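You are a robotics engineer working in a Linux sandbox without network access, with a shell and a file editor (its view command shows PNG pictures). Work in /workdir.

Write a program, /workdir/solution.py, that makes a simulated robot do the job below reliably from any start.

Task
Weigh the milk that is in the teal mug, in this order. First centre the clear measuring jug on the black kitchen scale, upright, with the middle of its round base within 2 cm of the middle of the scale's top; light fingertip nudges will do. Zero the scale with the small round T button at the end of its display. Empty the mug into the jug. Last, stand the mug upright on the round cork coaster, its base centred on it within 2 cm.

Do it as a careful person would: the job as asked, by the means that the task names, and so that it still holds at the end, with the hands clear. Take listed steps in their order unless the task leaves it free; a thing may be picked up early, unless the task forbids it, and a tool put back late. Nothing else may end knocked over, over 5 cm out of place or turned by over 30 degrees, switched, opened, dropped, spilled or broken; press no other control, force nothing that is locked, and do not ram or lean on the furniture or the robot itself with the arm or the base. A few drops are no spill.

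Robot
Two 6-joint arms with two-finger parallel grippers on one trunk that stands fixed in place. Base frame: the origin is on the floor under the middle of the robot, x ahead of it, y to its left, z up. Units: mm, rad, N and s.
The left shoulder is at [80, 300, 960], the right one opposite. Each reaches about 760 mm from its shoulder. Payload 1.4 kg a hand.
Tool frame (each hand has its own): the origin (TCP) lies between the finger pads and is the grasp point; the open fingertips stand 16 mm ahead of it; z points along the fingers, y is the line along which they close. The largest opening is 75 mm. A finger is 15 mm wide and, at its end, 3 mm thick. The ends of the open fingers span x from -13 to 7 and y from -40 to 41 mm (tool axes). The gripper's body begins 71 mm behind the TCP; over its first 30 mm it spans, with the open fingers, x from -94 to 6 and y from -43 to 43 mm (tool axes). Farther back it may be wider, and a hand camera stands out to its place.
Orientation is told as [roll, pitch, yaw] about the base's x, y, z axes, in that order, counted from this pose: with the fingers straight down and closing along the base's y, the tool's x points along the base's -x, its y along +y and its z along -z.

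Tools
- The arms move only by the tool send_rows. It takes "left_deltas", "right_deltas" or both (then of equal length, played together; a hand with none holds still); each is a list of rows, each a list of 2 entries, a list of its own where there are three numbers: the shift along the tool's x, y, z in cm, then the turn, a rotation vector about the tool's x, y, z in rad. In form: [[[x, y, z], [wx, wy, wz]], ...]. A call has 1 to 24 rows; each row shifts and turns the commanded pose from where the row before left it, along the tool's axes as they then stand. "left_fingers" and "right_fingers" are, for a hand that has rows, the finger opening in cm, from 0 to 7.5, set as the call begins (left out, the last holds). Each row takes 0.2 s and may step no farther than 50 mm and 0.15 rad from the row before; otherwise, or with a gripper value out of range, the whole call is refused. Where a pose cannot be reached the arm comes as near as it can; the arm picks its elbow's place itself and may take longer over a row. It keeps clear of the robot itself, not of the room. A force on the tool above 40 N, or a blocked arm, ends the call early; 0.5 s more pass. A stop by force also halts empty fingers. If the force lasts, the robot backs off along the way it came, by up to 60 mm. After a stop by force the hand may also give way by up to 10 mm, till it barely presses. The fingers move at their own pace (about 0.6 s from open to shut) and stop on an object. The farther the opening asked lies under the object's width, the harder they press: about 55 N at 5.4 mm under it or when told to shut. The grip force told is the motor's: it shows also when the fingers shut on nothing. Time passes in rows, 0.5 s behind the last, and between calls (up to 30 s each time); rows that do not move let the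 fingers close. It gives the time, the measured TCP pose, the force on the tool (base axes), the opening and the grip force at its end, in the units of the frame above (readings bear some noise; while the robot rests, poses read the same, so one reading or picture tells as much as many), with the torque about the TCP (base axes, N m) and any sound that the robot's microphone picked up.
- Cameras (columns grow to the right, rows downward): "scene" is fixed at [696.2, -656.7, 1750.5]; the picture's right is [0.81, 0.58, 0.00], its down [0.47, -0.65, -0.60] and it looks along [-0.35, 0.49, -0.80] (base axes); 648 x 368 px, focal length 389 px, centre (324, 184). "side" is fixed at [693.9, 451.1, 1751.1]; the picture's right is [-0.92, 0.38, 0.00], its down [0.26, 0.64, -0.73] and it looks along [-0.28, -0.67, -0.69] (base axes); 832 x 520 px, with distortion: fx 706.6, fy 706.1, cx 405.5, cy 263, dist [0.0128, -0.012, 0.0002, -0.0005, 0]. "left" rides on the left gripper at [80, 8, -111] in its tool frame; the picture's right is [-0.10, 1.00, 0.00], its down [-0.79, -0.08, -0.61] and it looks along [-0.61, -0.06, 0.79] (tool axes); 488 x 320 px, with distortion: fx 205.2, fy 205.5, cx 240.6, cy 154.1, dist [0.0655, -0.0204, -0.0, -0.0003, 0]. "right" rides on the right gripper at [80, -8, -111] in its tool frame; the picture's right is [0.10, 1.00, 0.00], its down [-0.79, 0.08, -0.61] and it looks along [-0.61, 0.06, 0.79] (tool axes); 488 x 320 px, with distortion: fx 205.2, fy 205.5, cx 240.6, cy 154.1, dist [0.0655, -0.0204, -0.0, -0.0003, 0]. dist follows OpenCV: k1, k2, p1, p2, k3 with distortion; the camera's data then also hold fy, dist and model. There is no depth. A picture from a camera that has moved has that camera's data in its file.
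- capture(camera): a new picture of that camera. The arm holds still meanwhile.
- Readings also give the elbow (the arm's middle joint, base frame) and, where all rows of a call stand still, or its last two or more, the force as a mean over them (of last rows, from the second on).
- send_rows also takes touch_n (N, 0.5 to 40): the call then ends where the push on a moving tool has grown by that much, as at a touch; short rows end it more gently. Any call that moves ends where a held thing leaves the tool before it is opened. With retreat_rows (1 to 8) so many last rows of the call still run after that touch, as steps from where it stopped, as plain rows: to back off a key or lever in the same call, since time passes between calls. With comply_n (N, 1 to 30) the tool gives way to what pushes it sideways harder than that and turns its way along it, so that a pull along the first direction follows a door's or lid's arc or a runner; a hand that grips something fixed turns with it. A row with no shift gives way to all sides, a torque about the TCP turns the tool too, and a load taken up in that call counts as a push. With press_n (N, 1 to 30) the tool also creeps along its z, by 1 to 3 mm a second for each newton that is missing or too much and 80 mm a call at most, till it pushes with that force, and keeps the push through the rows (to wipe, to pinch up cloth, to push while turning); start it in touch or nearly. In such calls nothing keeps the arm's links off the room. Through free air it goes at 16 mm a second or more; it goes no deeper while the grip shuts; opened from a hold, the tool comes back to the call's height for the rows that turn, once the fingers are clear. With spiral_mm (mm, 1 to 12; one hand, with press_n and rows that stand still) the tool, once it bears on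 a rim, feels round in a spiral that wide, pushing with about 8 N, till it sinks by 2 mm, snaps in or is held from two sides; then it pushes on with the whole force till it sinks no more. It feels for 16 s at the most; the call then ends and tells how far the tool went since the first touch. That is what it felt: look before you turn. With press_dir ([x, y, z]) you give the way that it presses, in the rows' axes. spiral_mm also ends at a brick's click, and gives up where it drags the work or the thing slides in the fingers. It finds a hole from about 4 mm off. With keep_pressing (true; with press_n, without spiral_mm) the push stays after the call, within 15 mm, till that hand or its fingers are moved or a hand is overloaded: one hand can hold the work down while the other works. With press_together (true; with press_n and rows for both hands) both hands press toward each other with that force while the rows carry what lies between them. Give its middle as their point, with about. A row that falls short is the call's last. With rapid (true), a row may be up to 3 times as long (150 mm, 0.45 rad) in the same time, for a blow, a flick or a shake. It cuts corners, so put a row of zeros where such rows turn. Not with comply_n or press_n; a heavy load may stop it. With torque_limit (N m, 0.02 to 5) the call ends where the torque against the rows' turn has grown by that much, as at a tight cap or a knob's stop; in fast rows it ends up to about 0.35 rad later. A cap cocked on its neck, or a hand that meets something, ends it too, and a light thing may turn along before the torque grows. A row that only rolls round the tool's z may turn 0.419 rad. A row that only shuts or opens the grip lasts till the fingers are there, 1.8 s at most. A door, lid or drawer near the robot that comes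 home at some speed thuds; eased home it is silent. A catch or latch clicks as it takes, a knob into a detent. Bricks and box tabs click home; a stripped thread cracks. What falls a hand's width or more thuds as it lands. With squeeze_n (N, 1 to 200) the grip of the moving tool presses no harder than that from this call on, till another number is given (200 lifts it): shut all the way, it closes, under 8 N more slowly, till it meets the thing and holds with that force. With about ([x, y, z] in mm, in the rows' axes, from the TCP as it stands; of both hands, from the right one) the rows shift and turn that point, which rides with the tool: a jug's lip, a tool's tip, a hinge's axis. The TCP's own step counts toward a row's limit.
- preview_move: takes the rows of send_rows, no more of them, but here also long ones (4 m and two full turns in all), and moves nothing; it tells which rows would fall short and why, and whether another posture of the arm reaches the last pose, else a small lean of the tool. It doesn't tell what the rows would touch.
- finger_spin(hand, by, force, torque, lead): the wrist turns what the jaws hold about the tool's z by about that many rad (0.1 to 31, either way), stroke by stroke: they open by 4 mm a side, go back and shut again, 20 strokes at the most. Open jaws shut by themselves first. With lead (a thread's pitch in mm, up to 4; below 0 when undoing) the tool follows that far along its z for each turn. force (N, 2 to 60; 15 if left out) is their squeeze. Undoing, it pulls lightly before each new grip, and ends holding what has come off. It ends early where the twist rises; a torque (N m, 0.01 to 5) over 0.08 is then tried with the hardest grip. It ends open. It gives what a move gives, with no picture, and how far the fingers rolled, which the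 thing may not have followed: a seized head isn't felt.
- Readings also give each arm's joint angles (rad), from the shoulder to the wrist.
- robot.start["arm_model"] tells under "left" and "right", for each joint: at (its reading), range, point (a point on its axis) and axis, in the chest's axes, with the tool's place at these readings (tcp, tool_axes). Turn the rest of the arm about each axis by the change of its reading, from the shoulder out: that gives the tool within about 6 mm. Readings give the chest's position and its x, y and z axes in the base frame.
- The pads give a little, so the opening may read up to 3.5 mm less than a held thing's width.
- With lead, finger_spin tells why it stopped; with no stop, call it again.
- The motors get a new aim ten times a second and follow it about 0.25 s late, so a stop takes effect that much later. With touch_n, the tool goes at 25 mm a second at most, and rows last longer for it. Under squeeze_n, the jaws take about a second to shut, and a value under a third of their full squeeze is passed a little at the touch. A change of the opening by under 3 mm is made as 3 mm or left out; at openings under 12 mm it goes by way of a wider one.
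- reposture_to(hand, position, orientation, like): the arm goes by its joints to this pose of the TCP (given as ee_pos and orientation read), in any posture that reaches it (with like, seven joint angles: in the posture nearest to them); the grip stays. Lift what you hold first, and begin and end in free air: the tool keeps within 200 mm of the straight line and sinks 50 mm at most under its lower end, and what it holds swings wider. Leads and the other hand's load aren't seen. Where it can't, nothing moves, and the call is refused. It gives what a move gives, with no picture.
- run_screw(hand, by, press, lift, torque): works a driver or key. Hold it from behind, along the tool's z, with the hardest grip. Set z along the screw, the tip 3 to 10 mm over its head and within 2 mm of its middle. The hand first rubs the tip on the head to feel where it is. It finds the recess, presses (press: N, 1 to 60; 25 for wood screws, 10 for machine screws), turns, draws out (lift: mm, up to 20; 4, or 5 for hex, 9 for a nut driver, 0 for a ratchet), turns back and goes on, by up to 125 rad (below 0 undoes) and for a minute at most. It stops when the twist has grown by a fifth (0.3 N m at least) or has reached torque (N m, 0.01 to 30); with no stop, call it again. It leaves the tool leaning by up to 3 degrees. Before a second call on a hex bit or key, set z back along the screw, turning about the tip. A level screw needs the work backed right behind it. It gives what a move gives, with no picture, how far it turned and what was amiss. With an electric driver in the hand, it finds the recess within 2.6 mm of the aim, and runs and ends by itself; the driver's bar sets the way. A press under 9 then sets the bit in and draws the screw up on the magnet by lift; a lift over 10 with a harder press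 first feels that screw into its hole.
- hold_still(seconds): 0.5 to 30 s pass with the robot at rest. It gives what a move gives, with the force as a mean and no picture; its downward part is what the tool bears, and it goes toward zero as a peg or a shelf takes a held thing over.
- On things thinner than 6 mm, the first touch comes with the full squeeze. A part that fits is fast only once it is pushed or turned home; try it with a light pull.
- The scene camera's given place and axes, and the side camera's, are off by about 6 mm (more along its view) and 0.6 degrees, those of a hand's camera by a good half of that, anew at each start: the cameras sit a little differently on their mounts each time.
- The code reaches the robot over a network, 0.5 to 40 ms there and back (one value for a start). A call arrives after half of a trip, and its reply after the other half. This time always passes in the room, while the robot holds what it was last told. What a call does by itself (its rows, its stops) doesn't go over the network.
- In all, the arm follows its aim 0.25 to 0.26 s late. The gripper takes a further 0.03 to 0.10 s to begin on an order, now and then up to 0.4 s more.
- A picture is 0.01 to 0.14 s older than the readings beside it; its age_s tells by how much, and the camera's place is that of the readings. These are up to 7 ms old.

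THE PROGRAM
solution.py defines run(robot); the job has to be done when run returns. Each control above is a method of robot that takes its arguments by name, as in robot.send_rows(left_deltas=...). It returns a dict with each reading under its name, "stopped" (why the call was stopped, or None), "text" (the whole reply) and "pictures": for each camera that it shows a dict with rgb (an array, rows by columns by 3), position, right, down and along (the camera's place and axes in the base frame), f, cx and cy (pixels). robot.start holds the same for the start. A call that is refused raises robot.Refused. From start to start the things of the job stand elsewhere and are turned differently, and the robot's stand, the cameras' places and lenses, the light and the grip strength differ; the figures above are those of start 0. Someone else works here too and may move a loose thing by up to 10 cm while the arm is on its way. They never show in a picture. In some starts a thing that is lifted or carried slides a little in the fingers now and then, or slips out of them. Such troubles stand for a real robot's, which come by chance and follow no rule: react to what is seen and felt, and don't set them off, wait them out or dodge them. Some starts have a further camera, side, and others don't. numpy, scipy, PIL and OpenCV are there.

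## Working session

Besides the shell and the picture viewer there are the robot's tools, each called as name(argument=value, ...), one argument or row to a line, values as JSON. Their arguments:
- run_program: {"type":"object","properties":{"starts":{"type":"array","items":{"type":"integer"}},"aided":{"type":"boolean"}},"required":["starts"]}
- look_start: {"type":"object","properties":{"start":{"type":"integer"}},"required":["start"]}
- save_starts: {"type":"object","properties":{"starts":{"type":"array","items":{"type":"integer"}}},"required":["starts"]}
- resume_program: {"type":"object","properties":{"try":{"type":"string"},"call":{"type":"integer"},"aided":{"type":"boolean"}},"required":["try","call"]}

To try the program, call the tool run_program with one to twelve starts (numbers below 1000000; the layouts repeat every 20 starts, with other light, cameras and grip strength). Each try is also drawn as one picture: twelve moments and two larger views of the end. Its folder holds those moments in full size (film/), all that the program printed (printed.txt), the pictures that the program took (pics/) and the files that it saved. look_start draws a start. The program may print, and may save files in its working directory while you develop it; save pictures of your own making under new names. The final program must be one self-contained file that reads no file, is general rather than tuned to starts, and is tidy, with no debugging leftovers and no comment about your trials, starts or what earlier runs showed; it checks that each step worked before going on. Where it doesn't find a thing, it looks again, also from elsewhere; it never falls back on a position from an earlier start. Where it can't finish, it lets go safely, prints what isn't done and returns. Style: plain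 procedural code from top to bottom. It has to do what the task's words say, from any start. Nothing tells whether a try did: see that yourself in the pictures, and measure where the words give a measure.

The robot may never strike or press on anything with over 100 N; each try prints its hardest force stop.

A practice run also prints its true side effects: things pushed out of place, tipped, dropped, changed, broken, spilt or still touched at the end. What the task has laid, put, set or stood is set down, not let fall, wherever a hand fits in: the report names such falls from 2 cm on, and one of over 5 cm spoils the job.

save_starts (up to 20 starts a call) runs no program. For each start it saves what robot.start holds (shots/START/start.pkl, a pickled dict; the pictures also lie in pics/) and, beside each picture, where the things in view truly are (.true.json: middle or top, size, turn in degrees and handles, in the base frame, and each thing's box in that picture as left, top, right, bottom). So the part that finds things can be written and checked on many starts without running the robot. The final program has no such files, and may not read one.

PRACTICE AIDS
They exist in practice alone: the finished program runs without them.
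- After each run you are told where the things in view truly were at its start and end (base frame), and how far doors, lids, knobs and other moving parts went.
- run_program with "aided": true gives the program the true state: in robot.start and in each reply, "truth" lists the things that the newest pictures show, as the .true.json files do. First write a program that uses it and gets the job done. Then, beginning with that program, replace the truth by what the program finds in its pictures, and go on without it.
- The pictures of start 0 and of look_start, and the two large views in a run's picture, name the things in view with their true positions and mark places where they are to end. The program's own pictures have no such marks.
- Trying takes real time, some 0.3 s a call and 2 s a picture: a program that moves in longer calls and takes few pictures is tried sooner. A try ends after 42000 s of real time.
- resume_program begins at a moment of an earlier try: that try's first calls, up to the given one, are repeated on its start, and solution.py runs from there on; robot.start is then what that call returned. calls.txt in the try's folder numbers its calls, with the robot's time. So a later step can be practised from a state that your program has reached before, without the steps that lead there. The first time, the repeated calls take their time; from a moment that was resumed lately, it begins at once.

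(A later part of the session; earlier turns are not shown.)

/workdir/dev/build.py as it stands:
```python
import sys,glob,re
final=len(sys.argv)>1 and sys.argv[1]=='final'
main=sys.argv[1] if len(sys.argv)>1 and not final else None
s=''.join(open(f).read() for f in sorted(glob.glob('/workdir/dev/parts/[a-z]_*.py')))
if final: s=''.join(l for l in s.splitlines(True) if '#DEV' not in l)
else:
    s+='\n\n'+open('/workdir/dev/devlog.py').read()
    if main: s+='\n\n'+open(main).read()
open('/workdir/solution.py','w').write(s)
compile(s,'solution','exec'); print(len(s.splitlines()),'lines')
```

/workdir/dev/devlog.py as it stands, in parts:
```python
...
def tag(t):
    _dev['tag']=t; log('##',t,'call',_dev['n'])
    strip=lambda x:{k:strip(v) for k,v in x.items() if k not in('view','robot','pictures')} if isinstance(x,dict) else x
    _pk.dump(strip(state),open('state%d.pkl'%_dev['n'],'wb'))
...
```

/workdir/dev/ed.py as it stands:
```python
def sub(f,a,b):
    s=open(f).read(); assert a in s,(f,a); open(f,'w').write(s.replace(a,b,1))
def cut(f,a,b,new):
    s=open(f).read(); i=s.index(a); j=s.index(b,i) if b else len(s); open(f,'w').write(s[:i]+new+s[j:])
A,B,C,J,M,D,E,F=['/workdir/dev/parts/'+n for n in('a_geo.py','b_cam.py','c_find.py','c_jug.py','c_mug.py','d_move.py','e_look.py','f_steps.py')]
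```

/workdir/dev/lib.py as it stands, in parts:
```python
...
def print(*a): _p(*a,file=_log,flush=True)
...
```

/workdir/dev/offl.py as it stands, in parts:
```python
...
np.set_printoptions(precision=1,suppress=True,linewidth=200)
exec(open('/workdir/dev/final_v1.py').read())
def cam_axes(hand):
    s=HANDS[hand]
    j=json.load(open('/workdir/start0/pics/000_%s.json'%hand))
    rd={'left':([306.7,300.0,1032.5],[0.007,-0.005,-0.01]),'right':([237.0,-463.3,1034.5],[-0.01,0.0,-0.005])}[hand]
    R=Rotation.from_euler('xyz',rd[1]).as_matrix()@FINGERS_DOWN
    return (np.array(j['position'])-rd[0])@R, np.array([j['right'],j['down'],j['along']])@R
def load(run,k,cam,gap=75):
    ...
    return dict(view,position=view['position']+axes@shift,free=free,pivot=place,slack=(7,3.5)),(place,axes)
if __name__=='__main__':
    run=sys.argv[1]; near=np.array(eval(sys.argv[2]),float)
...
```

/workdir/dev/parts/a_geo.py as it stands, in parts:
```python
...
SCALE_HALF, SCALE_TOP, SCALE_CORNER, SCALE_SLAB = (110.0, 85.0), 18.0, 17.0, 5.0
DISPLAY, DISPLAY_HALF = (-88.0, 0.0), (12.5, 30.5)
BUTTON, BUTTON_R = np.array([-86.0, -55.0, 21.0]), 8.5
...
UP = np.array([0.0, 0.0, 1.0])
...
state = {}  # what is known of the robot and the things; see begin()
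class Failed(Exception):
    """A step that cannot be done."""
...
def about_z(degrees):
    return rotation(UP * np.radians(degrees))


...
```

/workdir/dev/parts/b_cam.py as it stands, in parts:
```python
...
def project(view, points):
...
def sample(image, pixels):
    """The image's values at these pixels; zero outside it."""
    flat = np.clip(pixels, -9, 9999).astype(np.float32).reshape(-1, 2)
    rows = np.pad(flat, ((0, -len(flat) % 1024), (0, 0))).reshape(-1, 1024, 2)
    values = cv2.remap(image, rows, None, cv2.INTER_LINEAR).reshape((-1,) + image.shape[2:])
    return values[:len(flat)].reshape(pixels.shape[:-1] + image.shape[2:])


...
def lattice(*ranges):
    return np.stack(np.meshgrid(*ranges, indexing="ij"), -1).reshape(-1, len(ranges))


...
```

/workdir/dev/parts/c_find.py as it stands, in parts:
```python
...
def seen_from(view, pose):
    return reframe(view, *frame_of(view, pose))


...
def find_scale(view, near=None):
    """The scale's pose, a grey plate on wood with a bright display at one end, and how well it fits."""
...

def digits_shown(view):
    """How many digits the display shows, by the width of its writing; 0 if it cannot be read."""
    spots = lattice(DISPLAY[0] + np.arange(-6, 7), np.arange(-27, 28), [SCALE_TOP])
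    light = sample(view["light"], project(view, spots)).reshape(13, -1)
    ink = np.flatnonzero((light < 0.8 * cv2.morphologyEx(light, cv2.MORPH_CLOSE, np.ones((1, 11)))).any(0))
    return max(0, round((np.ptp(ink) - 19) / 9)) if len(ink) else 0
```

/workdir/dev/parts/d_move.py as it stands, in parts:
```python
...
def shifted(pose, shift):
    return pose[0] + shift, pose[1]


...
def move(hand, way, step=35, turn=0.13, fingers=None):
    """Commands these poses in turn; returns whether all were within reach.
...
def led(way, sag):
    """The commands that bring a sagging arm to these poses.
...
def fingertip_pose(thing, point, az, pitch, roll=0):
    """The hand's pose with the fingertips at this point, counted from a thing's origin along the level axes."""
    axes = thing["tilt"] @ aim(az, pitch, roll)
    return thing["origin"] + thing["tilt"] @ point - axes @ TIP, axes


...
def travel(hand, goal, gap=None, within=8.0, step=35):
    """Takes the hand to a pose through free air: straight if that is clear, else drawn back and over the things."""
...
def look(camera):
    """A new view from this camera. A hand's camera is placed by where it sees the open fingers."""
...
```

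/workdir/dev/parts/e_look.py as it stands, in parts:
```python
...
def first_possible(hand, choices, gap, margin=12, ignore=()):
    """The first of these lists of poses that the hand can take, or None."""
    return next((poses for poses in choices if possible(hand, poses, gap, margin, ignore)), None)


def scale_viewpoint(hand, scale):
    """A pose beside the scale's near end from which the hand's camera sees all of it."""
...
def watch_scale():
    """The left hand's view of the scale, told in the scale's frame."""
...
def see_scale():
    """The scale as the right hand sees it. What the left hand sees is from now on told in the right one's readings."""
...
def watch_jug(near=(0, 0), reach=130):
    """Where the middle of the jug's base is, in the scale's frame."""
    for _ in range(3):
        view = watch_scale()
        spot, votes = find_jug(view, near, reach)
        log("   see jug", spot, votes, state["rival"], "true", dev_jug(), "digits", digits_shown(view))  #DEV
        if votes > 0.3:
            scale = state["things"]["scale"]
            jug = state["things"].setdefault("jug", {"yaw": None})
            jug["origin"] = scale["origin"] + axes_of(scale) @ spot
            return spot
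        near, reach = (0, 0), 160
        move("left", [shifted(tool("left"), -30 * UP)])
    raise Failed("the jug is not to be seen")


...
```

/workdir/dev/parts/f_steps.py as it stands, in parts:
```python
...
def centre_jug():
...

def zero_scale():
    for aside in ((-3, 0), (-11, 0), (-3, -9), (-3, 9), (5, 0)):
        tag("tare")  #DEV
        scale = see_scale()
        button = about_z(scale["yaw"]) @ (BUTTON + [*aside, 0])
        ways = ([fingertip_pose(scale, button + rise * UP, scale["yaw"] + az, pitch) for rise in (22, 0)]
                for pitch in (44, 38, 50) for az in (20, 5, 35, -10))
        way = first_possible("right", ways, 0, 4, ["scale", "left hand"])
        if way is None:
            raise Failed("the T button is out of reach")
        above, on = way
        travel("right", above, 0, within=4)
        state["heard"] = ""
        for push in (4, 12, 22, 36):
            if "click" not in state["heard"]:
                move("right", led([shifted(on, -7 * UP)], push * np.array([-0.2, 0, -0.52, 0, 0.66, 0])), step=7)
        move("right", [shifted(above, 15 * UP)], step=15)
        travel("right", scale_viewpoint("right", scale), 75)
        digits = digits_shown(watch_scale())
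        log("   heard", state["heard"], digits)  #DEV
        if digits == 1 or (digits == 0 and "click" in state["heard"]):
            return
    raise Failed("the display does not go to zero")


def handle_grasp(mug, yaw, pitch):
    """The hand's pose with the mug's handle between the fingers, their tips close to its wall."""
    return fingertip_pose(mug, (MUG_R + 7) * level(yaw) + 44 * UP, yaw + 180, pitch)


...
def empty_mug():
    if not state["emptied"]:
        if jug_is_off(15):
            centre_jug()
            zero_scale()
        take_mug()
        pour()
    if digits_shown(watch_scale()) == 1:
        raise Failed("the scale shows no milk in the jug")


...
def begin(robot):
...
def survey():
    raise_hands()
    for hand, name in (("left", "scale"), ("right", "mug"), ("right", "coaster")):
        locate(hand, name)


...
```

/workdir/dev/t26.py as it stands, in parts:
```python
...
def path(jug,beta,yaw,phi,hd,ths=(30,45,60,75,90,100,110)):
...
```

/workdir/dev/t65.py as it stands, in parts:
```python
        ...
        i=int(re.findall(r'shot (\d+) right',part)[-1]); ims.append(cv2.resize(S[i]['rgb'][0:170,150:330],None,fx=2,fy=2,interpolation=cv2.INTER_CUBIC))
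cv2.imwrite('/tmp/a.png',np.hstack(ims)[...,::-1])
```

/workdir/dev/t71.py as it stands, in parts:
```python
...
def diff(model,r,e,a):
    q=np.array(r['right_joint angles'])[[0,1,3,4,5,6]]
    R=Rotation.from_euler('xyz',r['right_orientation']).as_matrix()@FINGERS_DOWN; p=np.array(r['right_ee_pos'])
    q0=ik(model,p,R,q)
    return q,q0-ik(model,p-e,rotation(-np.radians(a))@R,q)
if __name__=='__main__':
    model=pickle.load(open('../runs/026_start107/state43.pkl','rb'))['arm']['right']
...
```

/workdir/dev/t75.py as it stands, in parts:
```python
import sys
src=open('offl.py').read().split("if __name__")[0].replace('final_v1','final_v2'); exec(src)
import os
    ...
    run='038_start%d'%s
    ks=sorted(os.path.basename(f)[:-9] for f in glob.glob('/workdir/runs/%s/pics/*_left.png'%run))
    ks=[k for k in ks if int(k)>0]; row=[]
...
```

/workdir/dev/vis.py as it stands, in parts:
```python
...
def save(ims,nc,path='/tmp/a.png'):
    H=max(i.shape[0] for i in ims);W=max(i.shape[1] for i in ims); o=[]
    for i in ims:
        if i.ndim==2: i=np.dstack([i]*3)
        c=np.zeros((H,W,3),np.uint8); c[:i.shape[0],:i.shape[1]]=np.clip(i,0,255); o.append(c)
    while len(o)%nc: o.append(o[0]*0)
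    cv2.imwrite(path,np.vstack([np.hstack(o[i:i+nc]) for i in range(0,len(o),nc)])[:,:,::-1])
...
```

View /workdir/runs/038_start122/film.png

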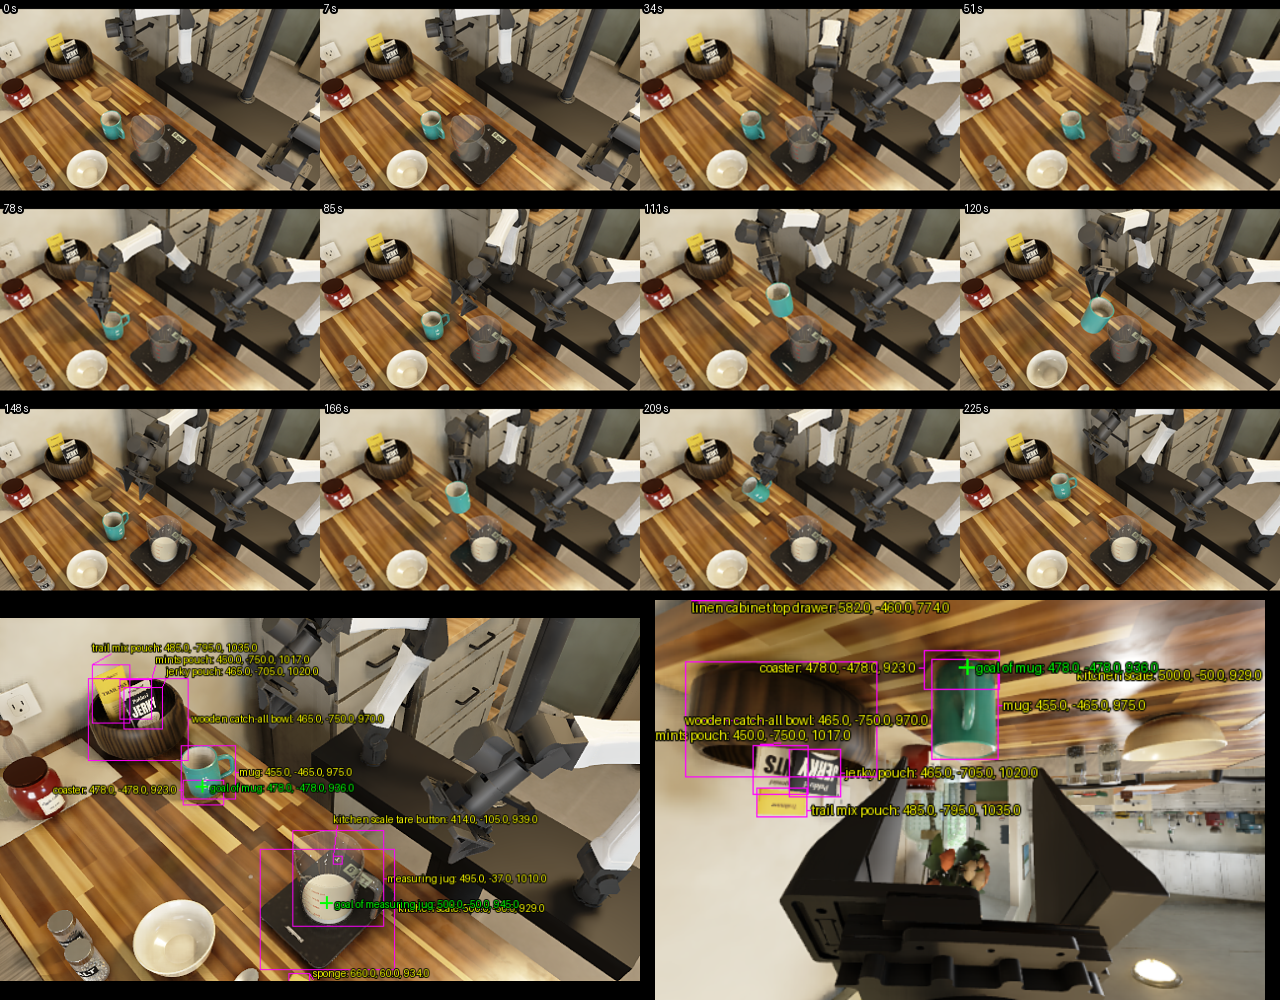

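View /tmp/disp.png

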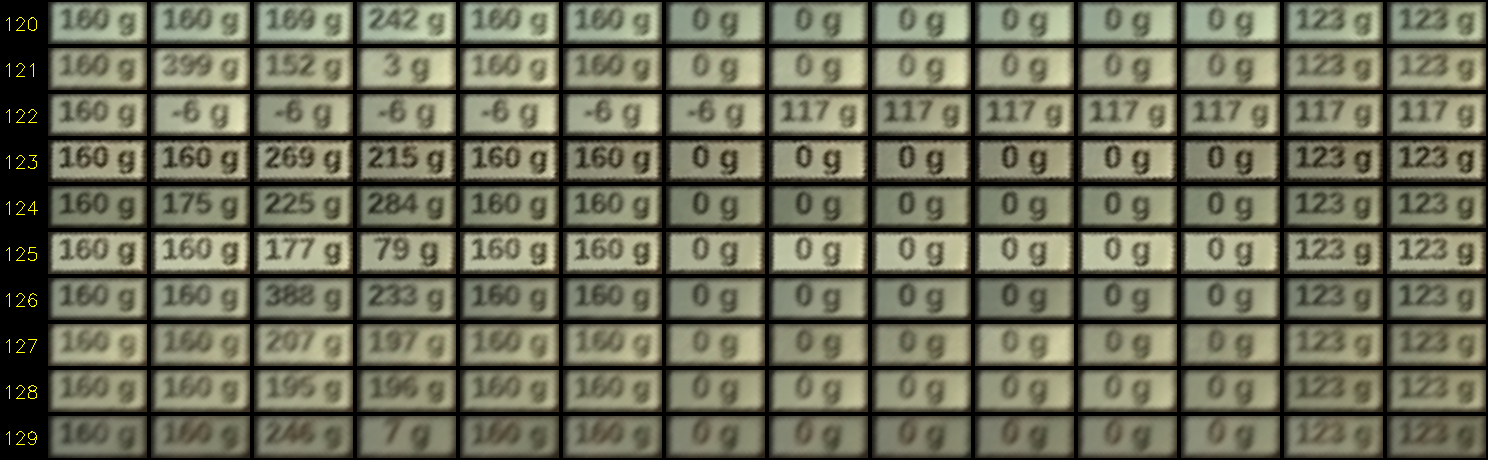

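View /tmp/ends.png

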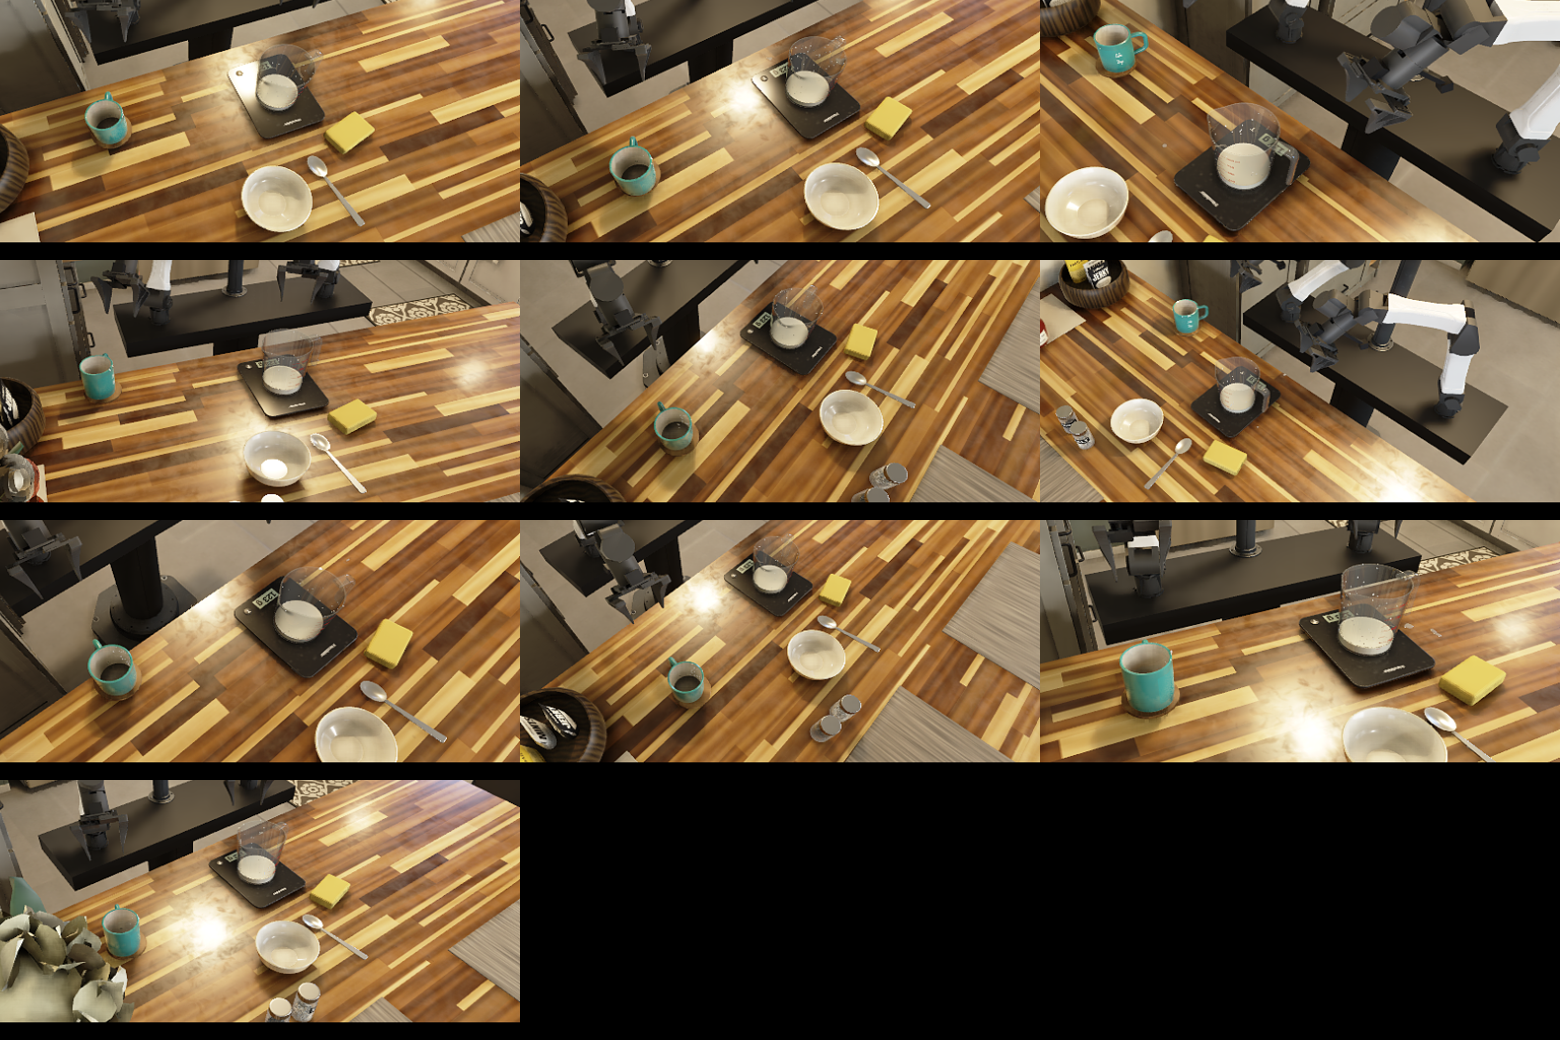

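```bash
cd /workdir/runs/038_start122 && python - <<'EOF'
from PIL import Image
import glob
fs=sorted(glob.glob('film/*.png')); print(fs)
W=Image.new('RGB',(1500,1000))
for i,f in enumerate([fs[0],fs[7],fs[8],fs[11]]):
    W.paste(Image.open(f).convert('RGB').crop((140,140,440,340)).resize((750,500),Image.LANCZOS),(i%2*750,i//2*500))
W.save('/tmp/z.png')
EOF
```

```text
['film/00_0s.png', 'film/01_7s.png', 'film/02_34s.png', 'film/03_51s.png', 'film/04_78s.png', 'film/05_85s.png', 'film/06_111s.png', 'film/07_120s.png', 'film/08_148s.png', 'film/09_166s.png', 'film/10_209s.png', 'film/11_225s.png']
```

View /tmp/z.png

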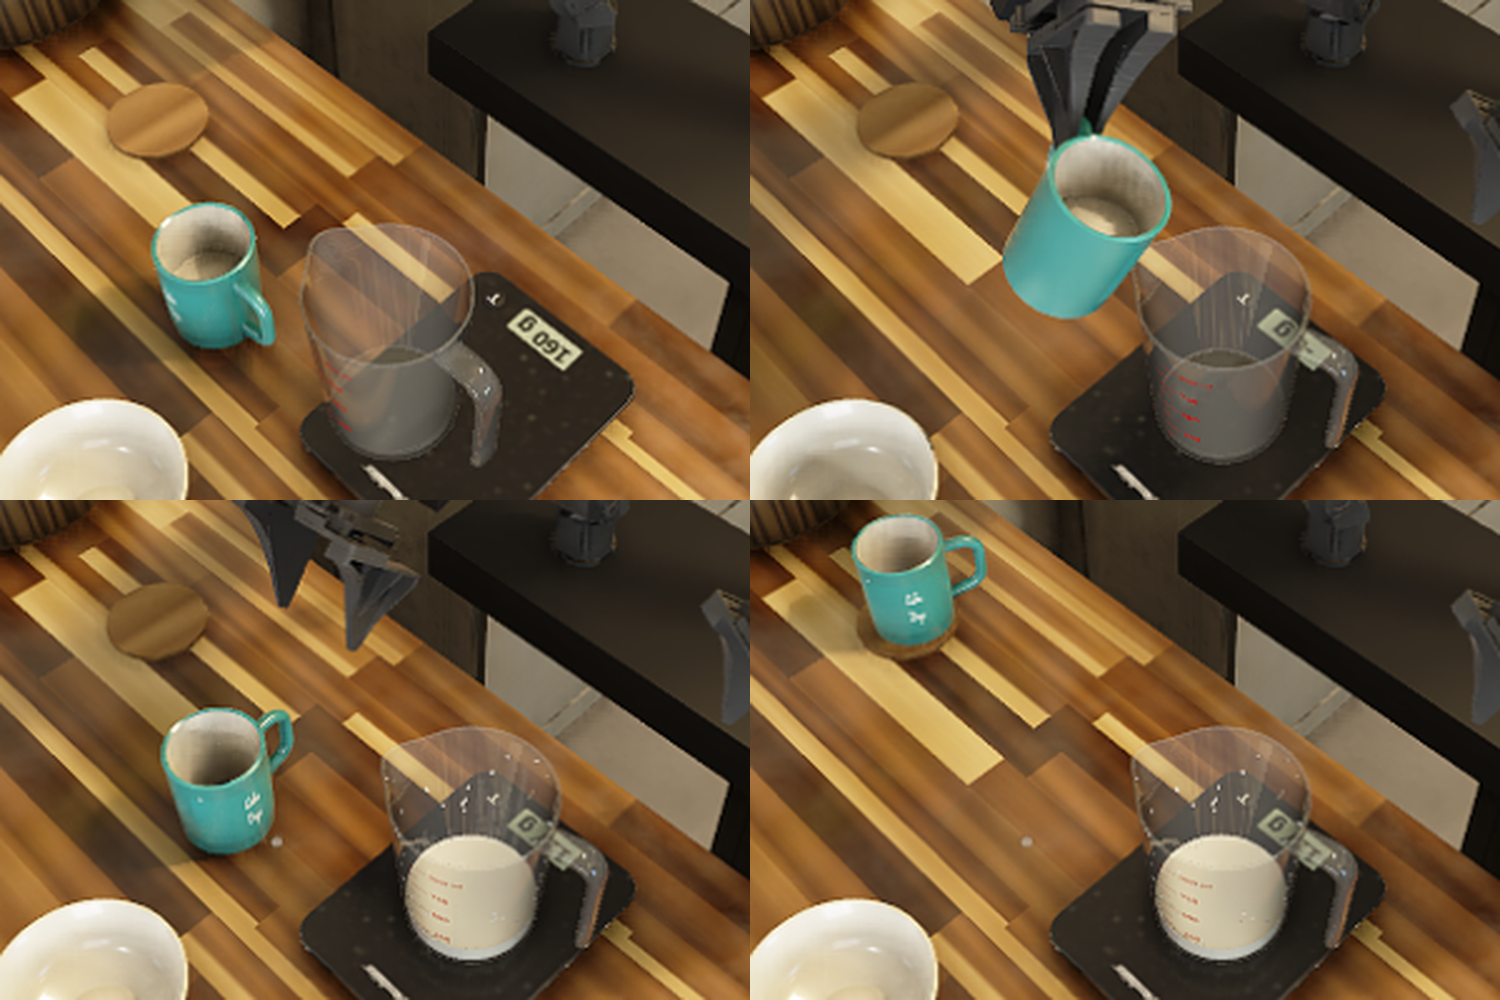

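```bash
cd /workdir/dev && cat > t76.py <<'EOF'
import sys,pickle,os
src=open('offl.py').read().split("if __name__")[0].replace('final_v1','final_v2'); exec(src)
SC={3:(550,-100),5:(500,-150),6:(650,0),7:(600,-50),8:(500,0),10:(650,0),15:(500,-150),16:(500,0),18:(550,-50)}
out=[]
for d in sorted(glob.glob('/workdir/runs/%s_start*'%sys.argv[1])):
    run=os.path.basename(d); s=int(run.split('start')[1]); near=SC.get(s%20,(500,-50))
    ks=sorted(os.path.basename(f)[:-9] for f in glob.glob(d+'/pics/*_left.png'))
    for k in [k for k in ks if int(k)>0]:
        v,t=load(run,k,'left'); pose,sc=find_scale(v,np.array(near,float)); own=seen_from(v,pose)
        out.append(dict(s=s,k=k,sc=sc,view={n:own[n] for n in('position','axes','focal','centre','dist','light')}))
pickle.dump(out,open('/tmp/disp_%s.pkl'%sys.argv[1],'wb')); print(len(out))
EOF
export OMP_NUM_THREADS=1 OPENBLAS_NUM_THREADS=1; (python t76.py 037; ) & (python t76.py 038) & wait; python t76.py 025
```

```text
161
164
Still running in the background as job /tmp/bash_jobs.1000/bc503ce2b301 (pid 11550).
```

```bash
cd /workdir/dev && cat > t77.py <<'EOF'
from per import *
D=sum([pickle.load(open('/tmp/disp_%s.pkl'%r,'rb')) for r in('025','037','038')],[])
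def patch(v,step=.5):
    a,b=np.arange(12,-12.01,-step),np.arange(30,-30.01,-step)
    return sample(v['light'],project(v,lattice(DISPLAY[0]+a,b,[SCALE_TOP]))).reshape(len(a),len(b))
if __name__=='__main__':
    by={}
    for d in D:
        d['n']=digits_shown(d['view'])
        if d['n']<=1: by.setdefault(d['s'],[]).append(d)
    tiles=[]
    for s,ds in by.items():
        d=ds[len(ds)//2]; p=patch(d['view']); p=np.clip(p/np.percentile(p,80)*210,0,255); p=cv2.resize(p,None,fx=2,fy=2,interpolation=cv2.INTER_CUBIC)
        cv2.putText(p,'%d:%d'%(s,len(ds)),(2,12),0,.45,0,1); tiles.append(p)
    tiles+=[0*tiles[0]]*(-len(tiles)%6)
    cv2.imwrite('/tmp/a.png',np.vstack([np.hstack(tiles[i:i+6]) for i in range(0,len(tiles),6)]))
    print({s:[d['n'] for d in D if d['s']==s] for s in (100,113,122,129)})
    v=D[0]['view']; print('px per mm',np.linalg.norm(np.diff(project(v,np.array([[-88,0,18],[-88,1,18.]])),axis=0)),np.linalg.norm(np.diff(project(v,np.array([[-88,0,18],[-87,0,18.]])),axis=0)))
EOF
python t77.py
```

```text
{100: [3, 3, 3, 3, 3, 3, 3, 3, 3, 3, 1, 1, 0, 1, 0, 1, 3, 3], 113: [3, 3, 3, 3, 3, 3, 3, 1, 1, 1, 1, 1, 0, 3, 3], 122: [3, 3, 3, 3, 3, 3, 3, 1, 1, 1, 1, 1, 1, 3, 3, 3, 3, 3, 3, 3], 129: [3, 3, 3, 3, 3, 3, 2, 0, 2, 2, 3, 1, 3, 3, 0, 0, 0, 0, 0, 0, 3, 3]}
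px per mm 0.5762549349585461 0.5981084413386996[ WARN:0@0.811] global loadsave.cpp:1063 imwrite_ Unsupported depth image for selected encoder is fallbacked to CV_8U.
```

View /tmp/a.png

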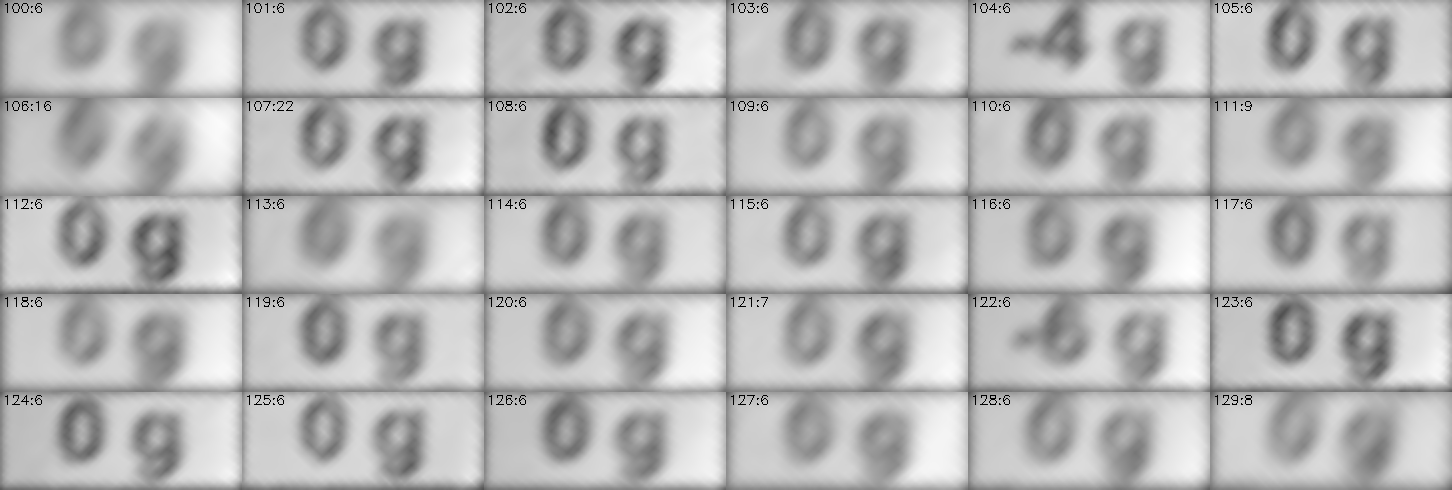

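```bash
cd /workdir/dev && cat > /tmp/e.py <<'EOF'
from ed import *
cut(C,'def digits_shown(view):',None,'''def writing(number):
    """A rough, blurred picture of a number with its unit as the display centres them, at 1 mm a pixel."""
    ink, widths = np.zeros((21, 55), np.float32), [7 if sign == "-" else 11.4 for sign in number + "g"]
    middles = np.cumsum(widths) - np.divide(widths, 2) + 7.6 * (np.arange(len(widths)) == len(number))
    for sign, x in zip(number + "g", middles + 27 - (sum(widths) + 8.6) / 2):
        y, axes = {"-": (9, (2, 0)), "g": (11, (4, 6))}.get(sign, (7, (4, 7)))
        cv2.ellipse(ink, (round(x), y), axes, 0, 0, 360, 1, 2)
    return cv2.GaussianBlur(ink, (0, 0), 2)


def shows_zero(view):
    """Whether the display reads zero: one digit with no minus before it. None if it cannot be read."""
    spots = lattice(np.arange(10, -11, -1), np.arange(27, -28, -1), [SCALE_TOP])
    shading = np.linalg.qr(np.c_[spots, spots[:, :2] ** 2])[0]

    def pattern(values):
        values = values - shading @ (values @ shading)
        return values / (np.linalg.norm(values) + 1e-6)

    seen = [pattern(-sample(view["light"], project(view, spots + shift)))
            for shift in lattice(DISPLAY[0] + np.arange(-2, 3), [-1, 0, 1], [0])]
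    fits = [np.max(seen @ pattern(writing(number).ravel())) for number in ("0", "-0", "00", "-00", "000", "-000")]
    state["fits"] = fits  #DEV
    return None if max(fits) < 0.3 else bool(np.argmax(fits) == 0)
''')
EOF
cp -r parts parts_bak_v2; PYTHONPATH=. python /tmp/e.py; cat > t78.py <<'EOF'
from t77 import *
np.set_printoptions(precision=2)
by={}
for d in D:
    z=shows_zero(d['view']); f=np.array(state['fits']); by.setdefault(d['s'],[]).append((z,f))
for s,r in by.items():
    Z=[f for z,f in r if z]; N=[f for z,f in r if z is False]
    print(s,''.join('0' if z else '?' if z is None else '_mdMDX'[f.argmax()] for z,f in r).ljust(34),
      'zero fit %.2f margin %.2f'%(min(f[0] for f in Z),min(f[0]-f[1:].max() for f in Z)) if Z else '-',
      '| other fit %.2f margin %.2f'%(min(f.max() for f in N),min(f.max()-f[0] for f in N)))
cv2.imwrite('/tmp/a.png',cv2.resize(np.hstack([255-255*writing(n) for n in ("0", "-0", "00", "-00", "000", "-000")]).astype(np.uint8),None,fx=4,fy=4,interpolation=cv2.INTER_CUBIC))
EOF
python t78.py
```

```text
100 DMMMMMDMMM000000MM                 zero fit 0.88 margin 0.19 | other fit 0.60 margin 0.70
101 DDDDDDDDDD000000DD                 zero fit 0.89 margin 0.28 | other fit 0.53 margin 0.64
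102 DDDDMDDDD000000DD                  zero fit 0.87 margin 0.32 | other fit 0.51 margin 0.63
103 DMMDMDD000000MM                    zero fit 0.88 margin 0.27 | other fit 0.52 margin 0.58
104 DDDMDMMmmmmmmDD                    - | other fit 0.52 margin 0.36
105 DDDDdDMDD000000MM                  zero fit 0.91 margin 0.35 | other fit 0.54 margin 0.60
106 MMMMMMDDMMMdMddMM0000000000000000  zero fit 0.87 margin 0.20 | other fit 0.63 margin 0.57
107 DDDDDdDDD0000000000dMDM000000000000DD zero fit 0.85 margin 0.27 | other fit 0.53 margin 0.57
108 DDDDDDD000000DD                    zero fit 0.90 margin 0.33 | other fit 0.55 margin 0.62
109 DDDMDDD000000DD                    zero fit 0.87 margin 0.25 | other fit 0.57 margin 0.67
110 MMDDDMD000000MM                    zero fit 0.92 margin 0.28 | other fit 0.63 margin 0.67
111 DDDDDDD000000000DD                 zero fit 0.87 margin 0.21 | other fit 0.55 margin 0.66
112 DDDDDDD000000DD                    zero fit 0.85 margin 0.32 | other fit 0.50 margin 0.61
113 MMMMMMM000000MM                    zero fit 0.90 margin 0.19 | other fit 0.60 margin 0.71
114 DDMDMDMM000000MM                   zero fit 0.92 margin 0.28 | other fit 0.59 margin 0.64
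115 DDDDDDD000000DD                    zero fit 0.88 margin 0.30 | other fit 0.53 margin 0.64
116 DDDDDDDDDDDDD000000DD              zero fit 0.86 margin 0.27 | other fit 0.53 margin 0.65
117 DMMDDMM000000MM                    zero fit 0.92 margin 0.32 | other fit 0.57 margin 0.64
118 DDDDMDD000000DD                    zero fit 0.86 margin 0.24 | other fit 0.55 margin 0.67
119 MMDDDDMD000000MM                   zero fit 0.92 margin 0.31 | other fit 0.57 margin 0.65
120 DDDDDDD000000MM                    zero fit 0.88 margin 0.28 | other fit 0.54 margin 0.67
121 DDDDD0DD000000DM                   zero fit 0.80 margin 0.25 | other fit 0.54 margin 0.70
122 DDDDMDDmmmmmmMDDDDDD               - | other fit 0.55 margin 0.32
123 DDDDDDD000000DM                    zero fit 0.89 margin 0.33 | other fit 0.51 margin 0.59
124 DDDDDDDD000000DD                   zero fit 0.91 margin 0.34 | other fit 0.55 margin 0.61
125 DDDDdDD000000DD                    zero fit 0.90 margin 0.32 | other fit 0.55 margin 0.63
126 DDMDDMM000000DD                    zero fit 0.92 margin 0.30 | other fit 0.59 margin 0.66
127 DDDMMDD000000MD                    zero fit 0.87 margin 0.25 | other fit 0.56 margin 0.68
128 DDMMDDM000000DD                    zero fit 0.88 margin 0.25 | other fit 0.56 margin 0.66
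129 DDMMMDDMMMM0MD000000MD             zero fit 0.76 margin 0.22 | other fit 0.57 margin 0.66
```

```bash
cd /workdir/dev && cat > /tmp/e.py <<'EOF'
from ed import *
cut(F,'def zero_scale():','def handle_grasp','''def press_button(aside):
    """Presses the T button that far off its middle, ever harder till it clicks; returns whether it did."""
    tag("tare")  #DEV
    scale = see_scale()
    button = about_z(scale["yaw"]) @ (BUTTON + [*aside, 0])
    ways = ([fingertip_pose(scale, button + rise * UP, scale["yaw"] + az, pitch) for rise in (22, 0)]
            for pitch in (44, 38, 50) for az in (20, 5, 35, -10))
    way = first_possible("right", ways, 0, 4, ["scale", "left hand"])
    if way is None:
        raise Failed("the T button is out of reach")
    above, on = way
    travel("right", above, 0, within=4)
    state["heard"] = ""
    for push in (4, 12, 22, 36):
        if "click" not in state["heard"]:
            move("right", led([shifted(on, -7 * UP)], push * np.array([-0.2, 0, -0.52, 0, 0.66, 0])), step=7)
            dev_press(push)  #DEV
    move("right", [shifted(above, 15 * UP)], step=15)
    travel("right", scale_viewpoint("right", scale), 75)
    return "click" in state["heard"]


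def zero_scale():
    for aside in ((-3, 0), (-11, 0), (-3, -9), (-3, 9), (5, 0)):
        clicked = press_button(aside)
        zero = shows_zero(watch_scale())
        if zero or (zero is None and clicked):
            return
    raise Failed("the display does not go to zero")


''')
sub(F,'if digits_shown(watch_scale()) == 1:','if shows_zero(watch_scale()):')
sub(E,'"digits", digits_shown(view))','"zero", shows_zero(view))')
EOF
PYTHONPATH=. python /tmp/e.py; cat >> devlog.py <<'EOF'
def dev_press(push): pass
EOF
cat > m8.py <<'EOF'
_tiles=[]
def crop(label):
    v=watch_scale(); g=lattice(DISPLAY[0]+np.linspace(14,-14,42),np.linspace(33,-33,99),[SCALE_TOP])
    im=np.vstack([sample(v['light'],project(v,g)).reshape(42,99),np.zeros((16,99))]).clip(0,255).astype(np.uint8)
    cv2.putText(im,label,(1,54),0,.36,255,1); _tiles[-1].append(im); return v
def dev_press(push):
    crop('push %d %s'%(push,state['heard'][:5])); look('right')
def run(robot):
    begin(robot); survey(); centre_jug()
    for aside in ((-3,0),(-3,0),(2,0),(-8,0),(-3,-5),(-3,5),(6,0)):
        _tiles.append([]); c=press_button(aside); v=crop('%s %s'%(aside,int(c)))
        print(aside,c,shows_zero(v),len(_tiles[-1])-1)
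    cv2.imwrite('disp.png',np.vstack([np.hstack(r[::-1]+[0*r[0]]*(5-len(r))) for r in _tiles]))
EOF
python build.py m8.py
```

```text
1557 lines
```

run_program(
  starts=[122,104],
  aided=true,
)

```text
start 122: the program ran to its end; ended at 191 s after 128 calls; force stops 0; side effects: none; picture: runs/039_start122/film.png
truly, at the start (base frame, mm): measuring jug middle [538.0, -80.0, 1010.0], turned 90.0 degrees; kitchen scale middle [500.0, -50.0, 929.0], turned -90.0 degrees; kitchen scale tare button middle [414.0, -105.0, 939.0], slid to -0.0 (shut 0.0, open 2.0); mug middle [573.0, -248.0, 968.0], turned 90.0 degrees; coaster middle [478.0, -478.0, 923.0], turned -180.0 degrees; jerky pouch middle [465.0, -705.0, 1020.0], turned -180.0 degrees; mints pouch middle [450.0, -750.0, 1017.0], turned -180.0 degrees; wooden catch-all bowl middle [465.0, -750.0, 970.0], turned 90.0 degrees; baking cabinet drawer middle [582.0, 385.0, 774.0], slid to 0.0 (shut 0.0, open 385.0); trail mix pouch middle [485.0, -795.0, 1035.0], turned -180.0 degrees; linen cabinet top drawer middle [582.0, -460.0, 774.0], slid to 0.0 (shut 0.0, open 385.0); sponge middle [660.0, 60.0, 934.0]
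truly, at the end (base frame, mm): measuring jug middle [496.0, -38.0, 1010.0], turned 104.0 degrees; kitchen scale middle [499.0, -50.0, 929.0], turned -90.0 degrees; kitchen scale tare button middle [413.0, -105.0, 939.0], slid to -0.0 (shut 0.0, open 2.0); mug middle [573.0, -248.0, 968.0], turned 90.0 degrees; coaster middle [478.0, -478.0, 923.0], turned -180.0 degrees; sponge middle [660.0, 60.0, 934.0]; bowl middle [750.0, -180.0, 951.0], turned 90.0 degrees; spoon middle [771.0, -40.0, 923.0], turned 98.0 degrees
truly, parts that move: kitchen scale tare button slides from 0 (shut) to 2 (open) mm: -0 at the start, -0 to 0.2 on the way, -0 at the end; baking cabinet drawer slides from 0 (shut) to 385 (open) mm: 0 at the start, 0 to 0 on the way, 0 at the end; linen cabinet top drawer slides from 0 (shut) to 385 (open) mm: 0 at the start, 0 to 0 on the way, 0 at the end
(-3, 0) True True 1
(-3, 0) True True 1
(2, 0) False True 4
(-8, 0) True True 1
(-3, -5) True True 1
(-3, 5) False True 4
(6, 0) False True 4

start 104: the program ran to its end; ended at 205 s after 142 calls; force stops 0; side effects: none; picture: runs/039_start104/film.png
truly, at the start (base frame, mm): measuring jug middle [538.0, -80.0, 1010.0], turned 90.0 degrees; kitchen scale middle [500.0, -50.0, 929.0], turned -90.0 degrees; kitchen scale tare button middle [414.0, -105.0, 939.0], slid to -0.0 (shut 0.0, open 2.0); mug middle [635.0, -369.0, 968.0], turned 90.0 degrees; coaster middle [473.0, -458.0, 923.0], turned -106.0 degrees; jerky pouch middle [465.0, -705.0, 1020.0], turned -180.0 degrees; mints pouch middle [450.0, -750.0, 1017.0], turned -180.0 degrees; wooden catch-all bowl middle [465.0, -750.0, 970.0], turned 90.0 degrees; baking cabinet drawer middle [582.0,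 385.0, 774.0], slid to 0.0 (shut 0.0, open 385.0); trail mix pouch middle [485.0, -795.0, 1035.0], turned -180.0 degrees; linen cabinet top drawer middle [582.0, -460.0, 774.0], slid to 0.0 (shut 0.0, open 385.0); sponge middle [660.0, 60.0, 934.0]
truly, at the end (base frame, mm): measuring jug middle [498.0, -33.0, 1010.0], turned 96.0 degrees; kitchen scale middle [500.0, -50.0, 929.0], turned -90.0 degrees; kitchen scale tare button middle [414.0, -105.0, 939.0], slid to -0.0 (shut 0.0, open 2.0); mug middle [635.0, -369.0, 968.0], turned 90.0 degrees; coaster middle [473.0, -458.0, 923.0], turned -106.0 degrees; sponge middle [660.0, 60.0, 934.0]; bowl middle [750.0, -180.0, 951.0], turned 90.0 degrees; spoon middle [771.0, -40.0, 923.0], turned 98.0 degrees
truly, parts that move: kitchen scale tare button slides from 0 (shut) to 2 (open) mm: -0 at the start, -0 to 0.5 on the way, -0 at the end; baking cabinet drawer slides from 0 (shut) to 385 (open) mm: 0 at the start, 0 to 0 on the way, 0 at the end; linen cabinet top drawer slides from 0 (shut) to 385 (open) mm: 0 at the start, 0 to 0 on the way, 0 at the end
(-3, 0) True True 4
(-3, 0) True True 2
(2, 0) True True 4
(-8, 0) True True 1
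(-3, -5) True True 4
(-3, 5) True True 1
(6, 0) False True 4
```

```bash
cd /workdir/runs && python - <<'EOF'
import cv2,numpy as np
a,b=[cv2.imread('039_start%d/disp.png'%s,0) for s in (122,104)]
cv2.imwrite('/tmp/a.png',cv2.resize(np.hstack([a,b]),None,fx=1.5,fy=1.5,interpolation=cv2.INTER_CUBIC))
EOF
for s in 122 104; do echo == $s; awk '/## tare/{c++} c==1||c==4' 039_start$s/log.txt | grep -v "travel 0 0\|left$\|mismatch" | sed 's/array//g; s/  */ /g' | cut -c1-130; done
```

```text
== 122
## tare call 29
 shot 15 right
 see scale [504.3 -39.2 1. 7.2 -0.1 -3.6] 0.91 -true [13.2 10.6 17.5]
 see scale [500.3 -63.5 -1.7 10.1 -1. -2.6] 0.95 -true [ 7. -16. 20.2]
 32 58.4 r [412.5 -96.8 995.6] e [-1.1 2.2 7.2] [ 0.6 -0.4 0.2] F [-0.8, -0.5, 2.6] g 0.0 39.0
 33 59.2 r [413.5 -99.6 984.3] e [-1.3 1.6 3.1] [ 0.4 -0.2 0.4] F [2.4, 3.7, 2.5] g 0.0 39.9
 34 60.0 r [ 412.7 -100.1 983.2] e [-2.2 0.5 -2. ] [-0. 0.3 0.7] F [-1.3, -1.1, -1.5] g 0.0 39.6
 35 60.9 r [413.2 -98.4 987.4] e [-2.6 1.1 -3. ] [-0.2 0.5 0.5] F [2.1, 0.2, 0.3] g 0.0 39.9
 !! None [('heard', 'click')]
 36 62.7 r [416.5 -97.1 967. ] e [ 3.9 2.5 11.7] [ 1. -1.5 -0.2] F [-0.5, -0.6, 2.1] g 0.0 39.8
 see scale [500.1 -63.5 -1.9 10.7 -0.9 -2.5] 0.93 -true [ 6.7 -15.8 20.4]
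 shot 18 right
 39 66.5 r [412.6 -98.5 998.6] e [-1. 0.5 -4.8] [-0.3 0.7 0.1] F [-1.0, 0.8, -2.4] g 0.0 40.3
 40 67.7 r [ 341. -128.4 1069.5] e [-3. -2.3 1.2] [-0.2 -0.3 -0.1] F [-5.8, -3.4, -5.0] g 75.0 0.0
 see scale [500. -63.5 -1.8 10.5 -0.9 -2.5] 0.96 -true [ 6.7 -15.9 20.4]
## tare call 70
 shot 36 right
 see scale [502.3 -35.5 1.4 6.5 0.1 -3.6] 0.89 -true [11.1 14.8 17.2]
 see scale [500.2 -63.4 -1.9 10. -1. -2.5] 0.95 -true [ 6.9 -16. 20.2]
 73 116.3 r [406.2 -94.2 992.5] e [-0.8 1.7 4.9] [ 0.6 -0.3 -0.2] F [-2.0, -2.0, 2.1] g 0.0 36.8
 74 117.0 r [407.2 -96.2 986.6] e [-0.6 1.3 3.9] [ 0.5 -0.3 -0. ] F [-1.8, -0.9, 0.7] g 0.0 37.2
 !! None [('heard', 'click')]
 75 118.5 r [410.9 -92. 968.6] e [ 4.9 4.4 14.1] [ 1.2 -2.2 0.3] F [0.4, 0.8, 3.3] g 0.0 36.5
 see scale [500. -63.4 -1.8 10.1 -0.9 -2.6] 0.91 -true [ 6.9 -15.8 20.3]
 shot 39 right
 78 122.5 r [406.7 -96.4 998.6] e [-0.3 -0.5 -4. ] [-0.5 0.7 0.1] F [3.7, 2.0, 0.5] g 0.0 36.9
 79 123.6 r [ 341.9 -122.8 1069.2] e [-0. -0.9 1.1] [ 0.2 -0.7 0.3] F [-1.3, -1.7, -1.8] g 75.0 0.0
 see scale [500.1 -63.4 -1.7 10.4 -0.9 -2.5] 0.95 -true [ 6.7 -15.8 20.2]
== 104
## tare call 34
 shot 16 right
 see scale [513. -53.5 -3.3 1.4 1.2 -1.2] 0.87 -true [15.8 -0.5 6.6]
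 see scale [499.9 -55.9 -2.3 1.4 0.6 1.6] 0.92 -true [-4.7 -4.3 -4.2]
 37 62.6 r [ 415.1 -103.5 984.2] e [0.8 0.5 3.8] [ 0.3 -0.3 0.5] F [0.2, 0.0, 2.3] g 0.0 39.0
 38 64.2 r [ 417.5 -100.4 958.6] e [ 5.3 3.7 11.2] [ 1.3 -2. 0.3] F [0.4, -0.5, 2.1] g 0.0 39.1
 see scale [500. -55.8 -2.1 1.1 0.6 1.5] 0.88 -true [-4.3 -4.2 -4.4]
 shot 19 right
 41 67.3 r [418.3 -99.5 957.9] e [11.2 5.7 18.5] [ 1.9 -3.6 0.3] F [-1.2, -1.3, 2.8] g 0.0 39.6
 see scale [500.2 -55.7 -2.2 1.4 0.6 1.6] 0.89 -true [-4.5 -4. -4.4]
 shot 21 right
 44 70.4 r [418.2 -97.3 957.4] e [17.6 9.3 27.8] [ 3.1 -5.6 -0. ] F [-2.5, -1.1, 4.3] g 0.0 39.3
 see scale [500. -55.3 -2.2 1.1 0.4 1.5] 0.88 -true [-4.5 -4. -4.2]
 shot 23 right
 47 73.8 r [417.2 -93.4 957. ] e [25.9 15.3 40.9] [ 4.6 -8.4 -0.2] F [-1.6, -1.5, 6.6] g 0.0 38.6
 see scale [500.2 -55.3 -2.2 1.2 0.4 1.6] 0.87 -true [-4.5 -4.1 -4.3]
 shot 25 right
 !! None [('heard', 'click')]
 50 77.9 r [ 413.9 -102.4 990.3] e [-0.4 1.6 -5.1] [-0. 0.8 0.1] F [0.9, 1.7, -3.1] g 0.0 38.9
 51 79.3 r [ 347.1 -136.2 1054.8] e [ 0.5 1. -2.6] [-0.2 0.6 -0.1] F [-3.6, -0.3, -4.2] g 75.0 0.1
 see scale [500.3 -55.6 -2.2 0.9 0.5 1.5] 0.92 -true [-4.2 -4.2 -4.5]
## tare call 84
 shot 45 right
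 see scale [513.4 -54.7 -3.4 1.6 1.3 -1.4] 0.86 -true [16.4 -1.7 7.5]
 see scale [500.5 -55.3 -2.2 0.4 0.4 1.5] 0.93 -true [-3.9 -4.3 -4.7]
 87 130.9 r [ 410. -104.8 987.4] e [ 0.3 -0. 6.6] [-0. -0.5 0.4] F [-2.0, -2.6, 1.0] g 0.0 37.3
 88 131.7 r [ 409.6 -104.6 978.1] e [0.3 0.1 4. ] [-0. -0.2 0.4] F [-2.1, -2.2, 0.2] g 0.0 37.3
 !! None [('heard', 'click')]
 89 133.0 r [ 413. -101.1 960.2] e [ 5.3 3.7 12.4] [ 1.1 -1.8 0. ] F [0.6, 0.2, 3.3] g 0.0 36.7
 see scale [499.8 -55.6 -2.3 1.1 0.5 1.6] 0.91 -true [-4.8 -4.1 -4.5]
 shot 48 right
 92 136.3 r [ 408. -104.4 988.3] e [-1.7 0.4 -7.5] [-0.5 1. 0.1] F [0.7, -1.7, -3.6] g 0.0 37.2
 93 137.4 r [ 345.3 -135.6 1055.5] e [-1.9 2.8 -2.8] [ 0. -0.1 -0.2] F [-1.3, 0.5, -2.6] g 74.8 0.2
 see scale [500.1 -55.3 -2.1 0.3 0.3 1.5] 0.93 -true [-4.3 -4.3 -4.8]
```

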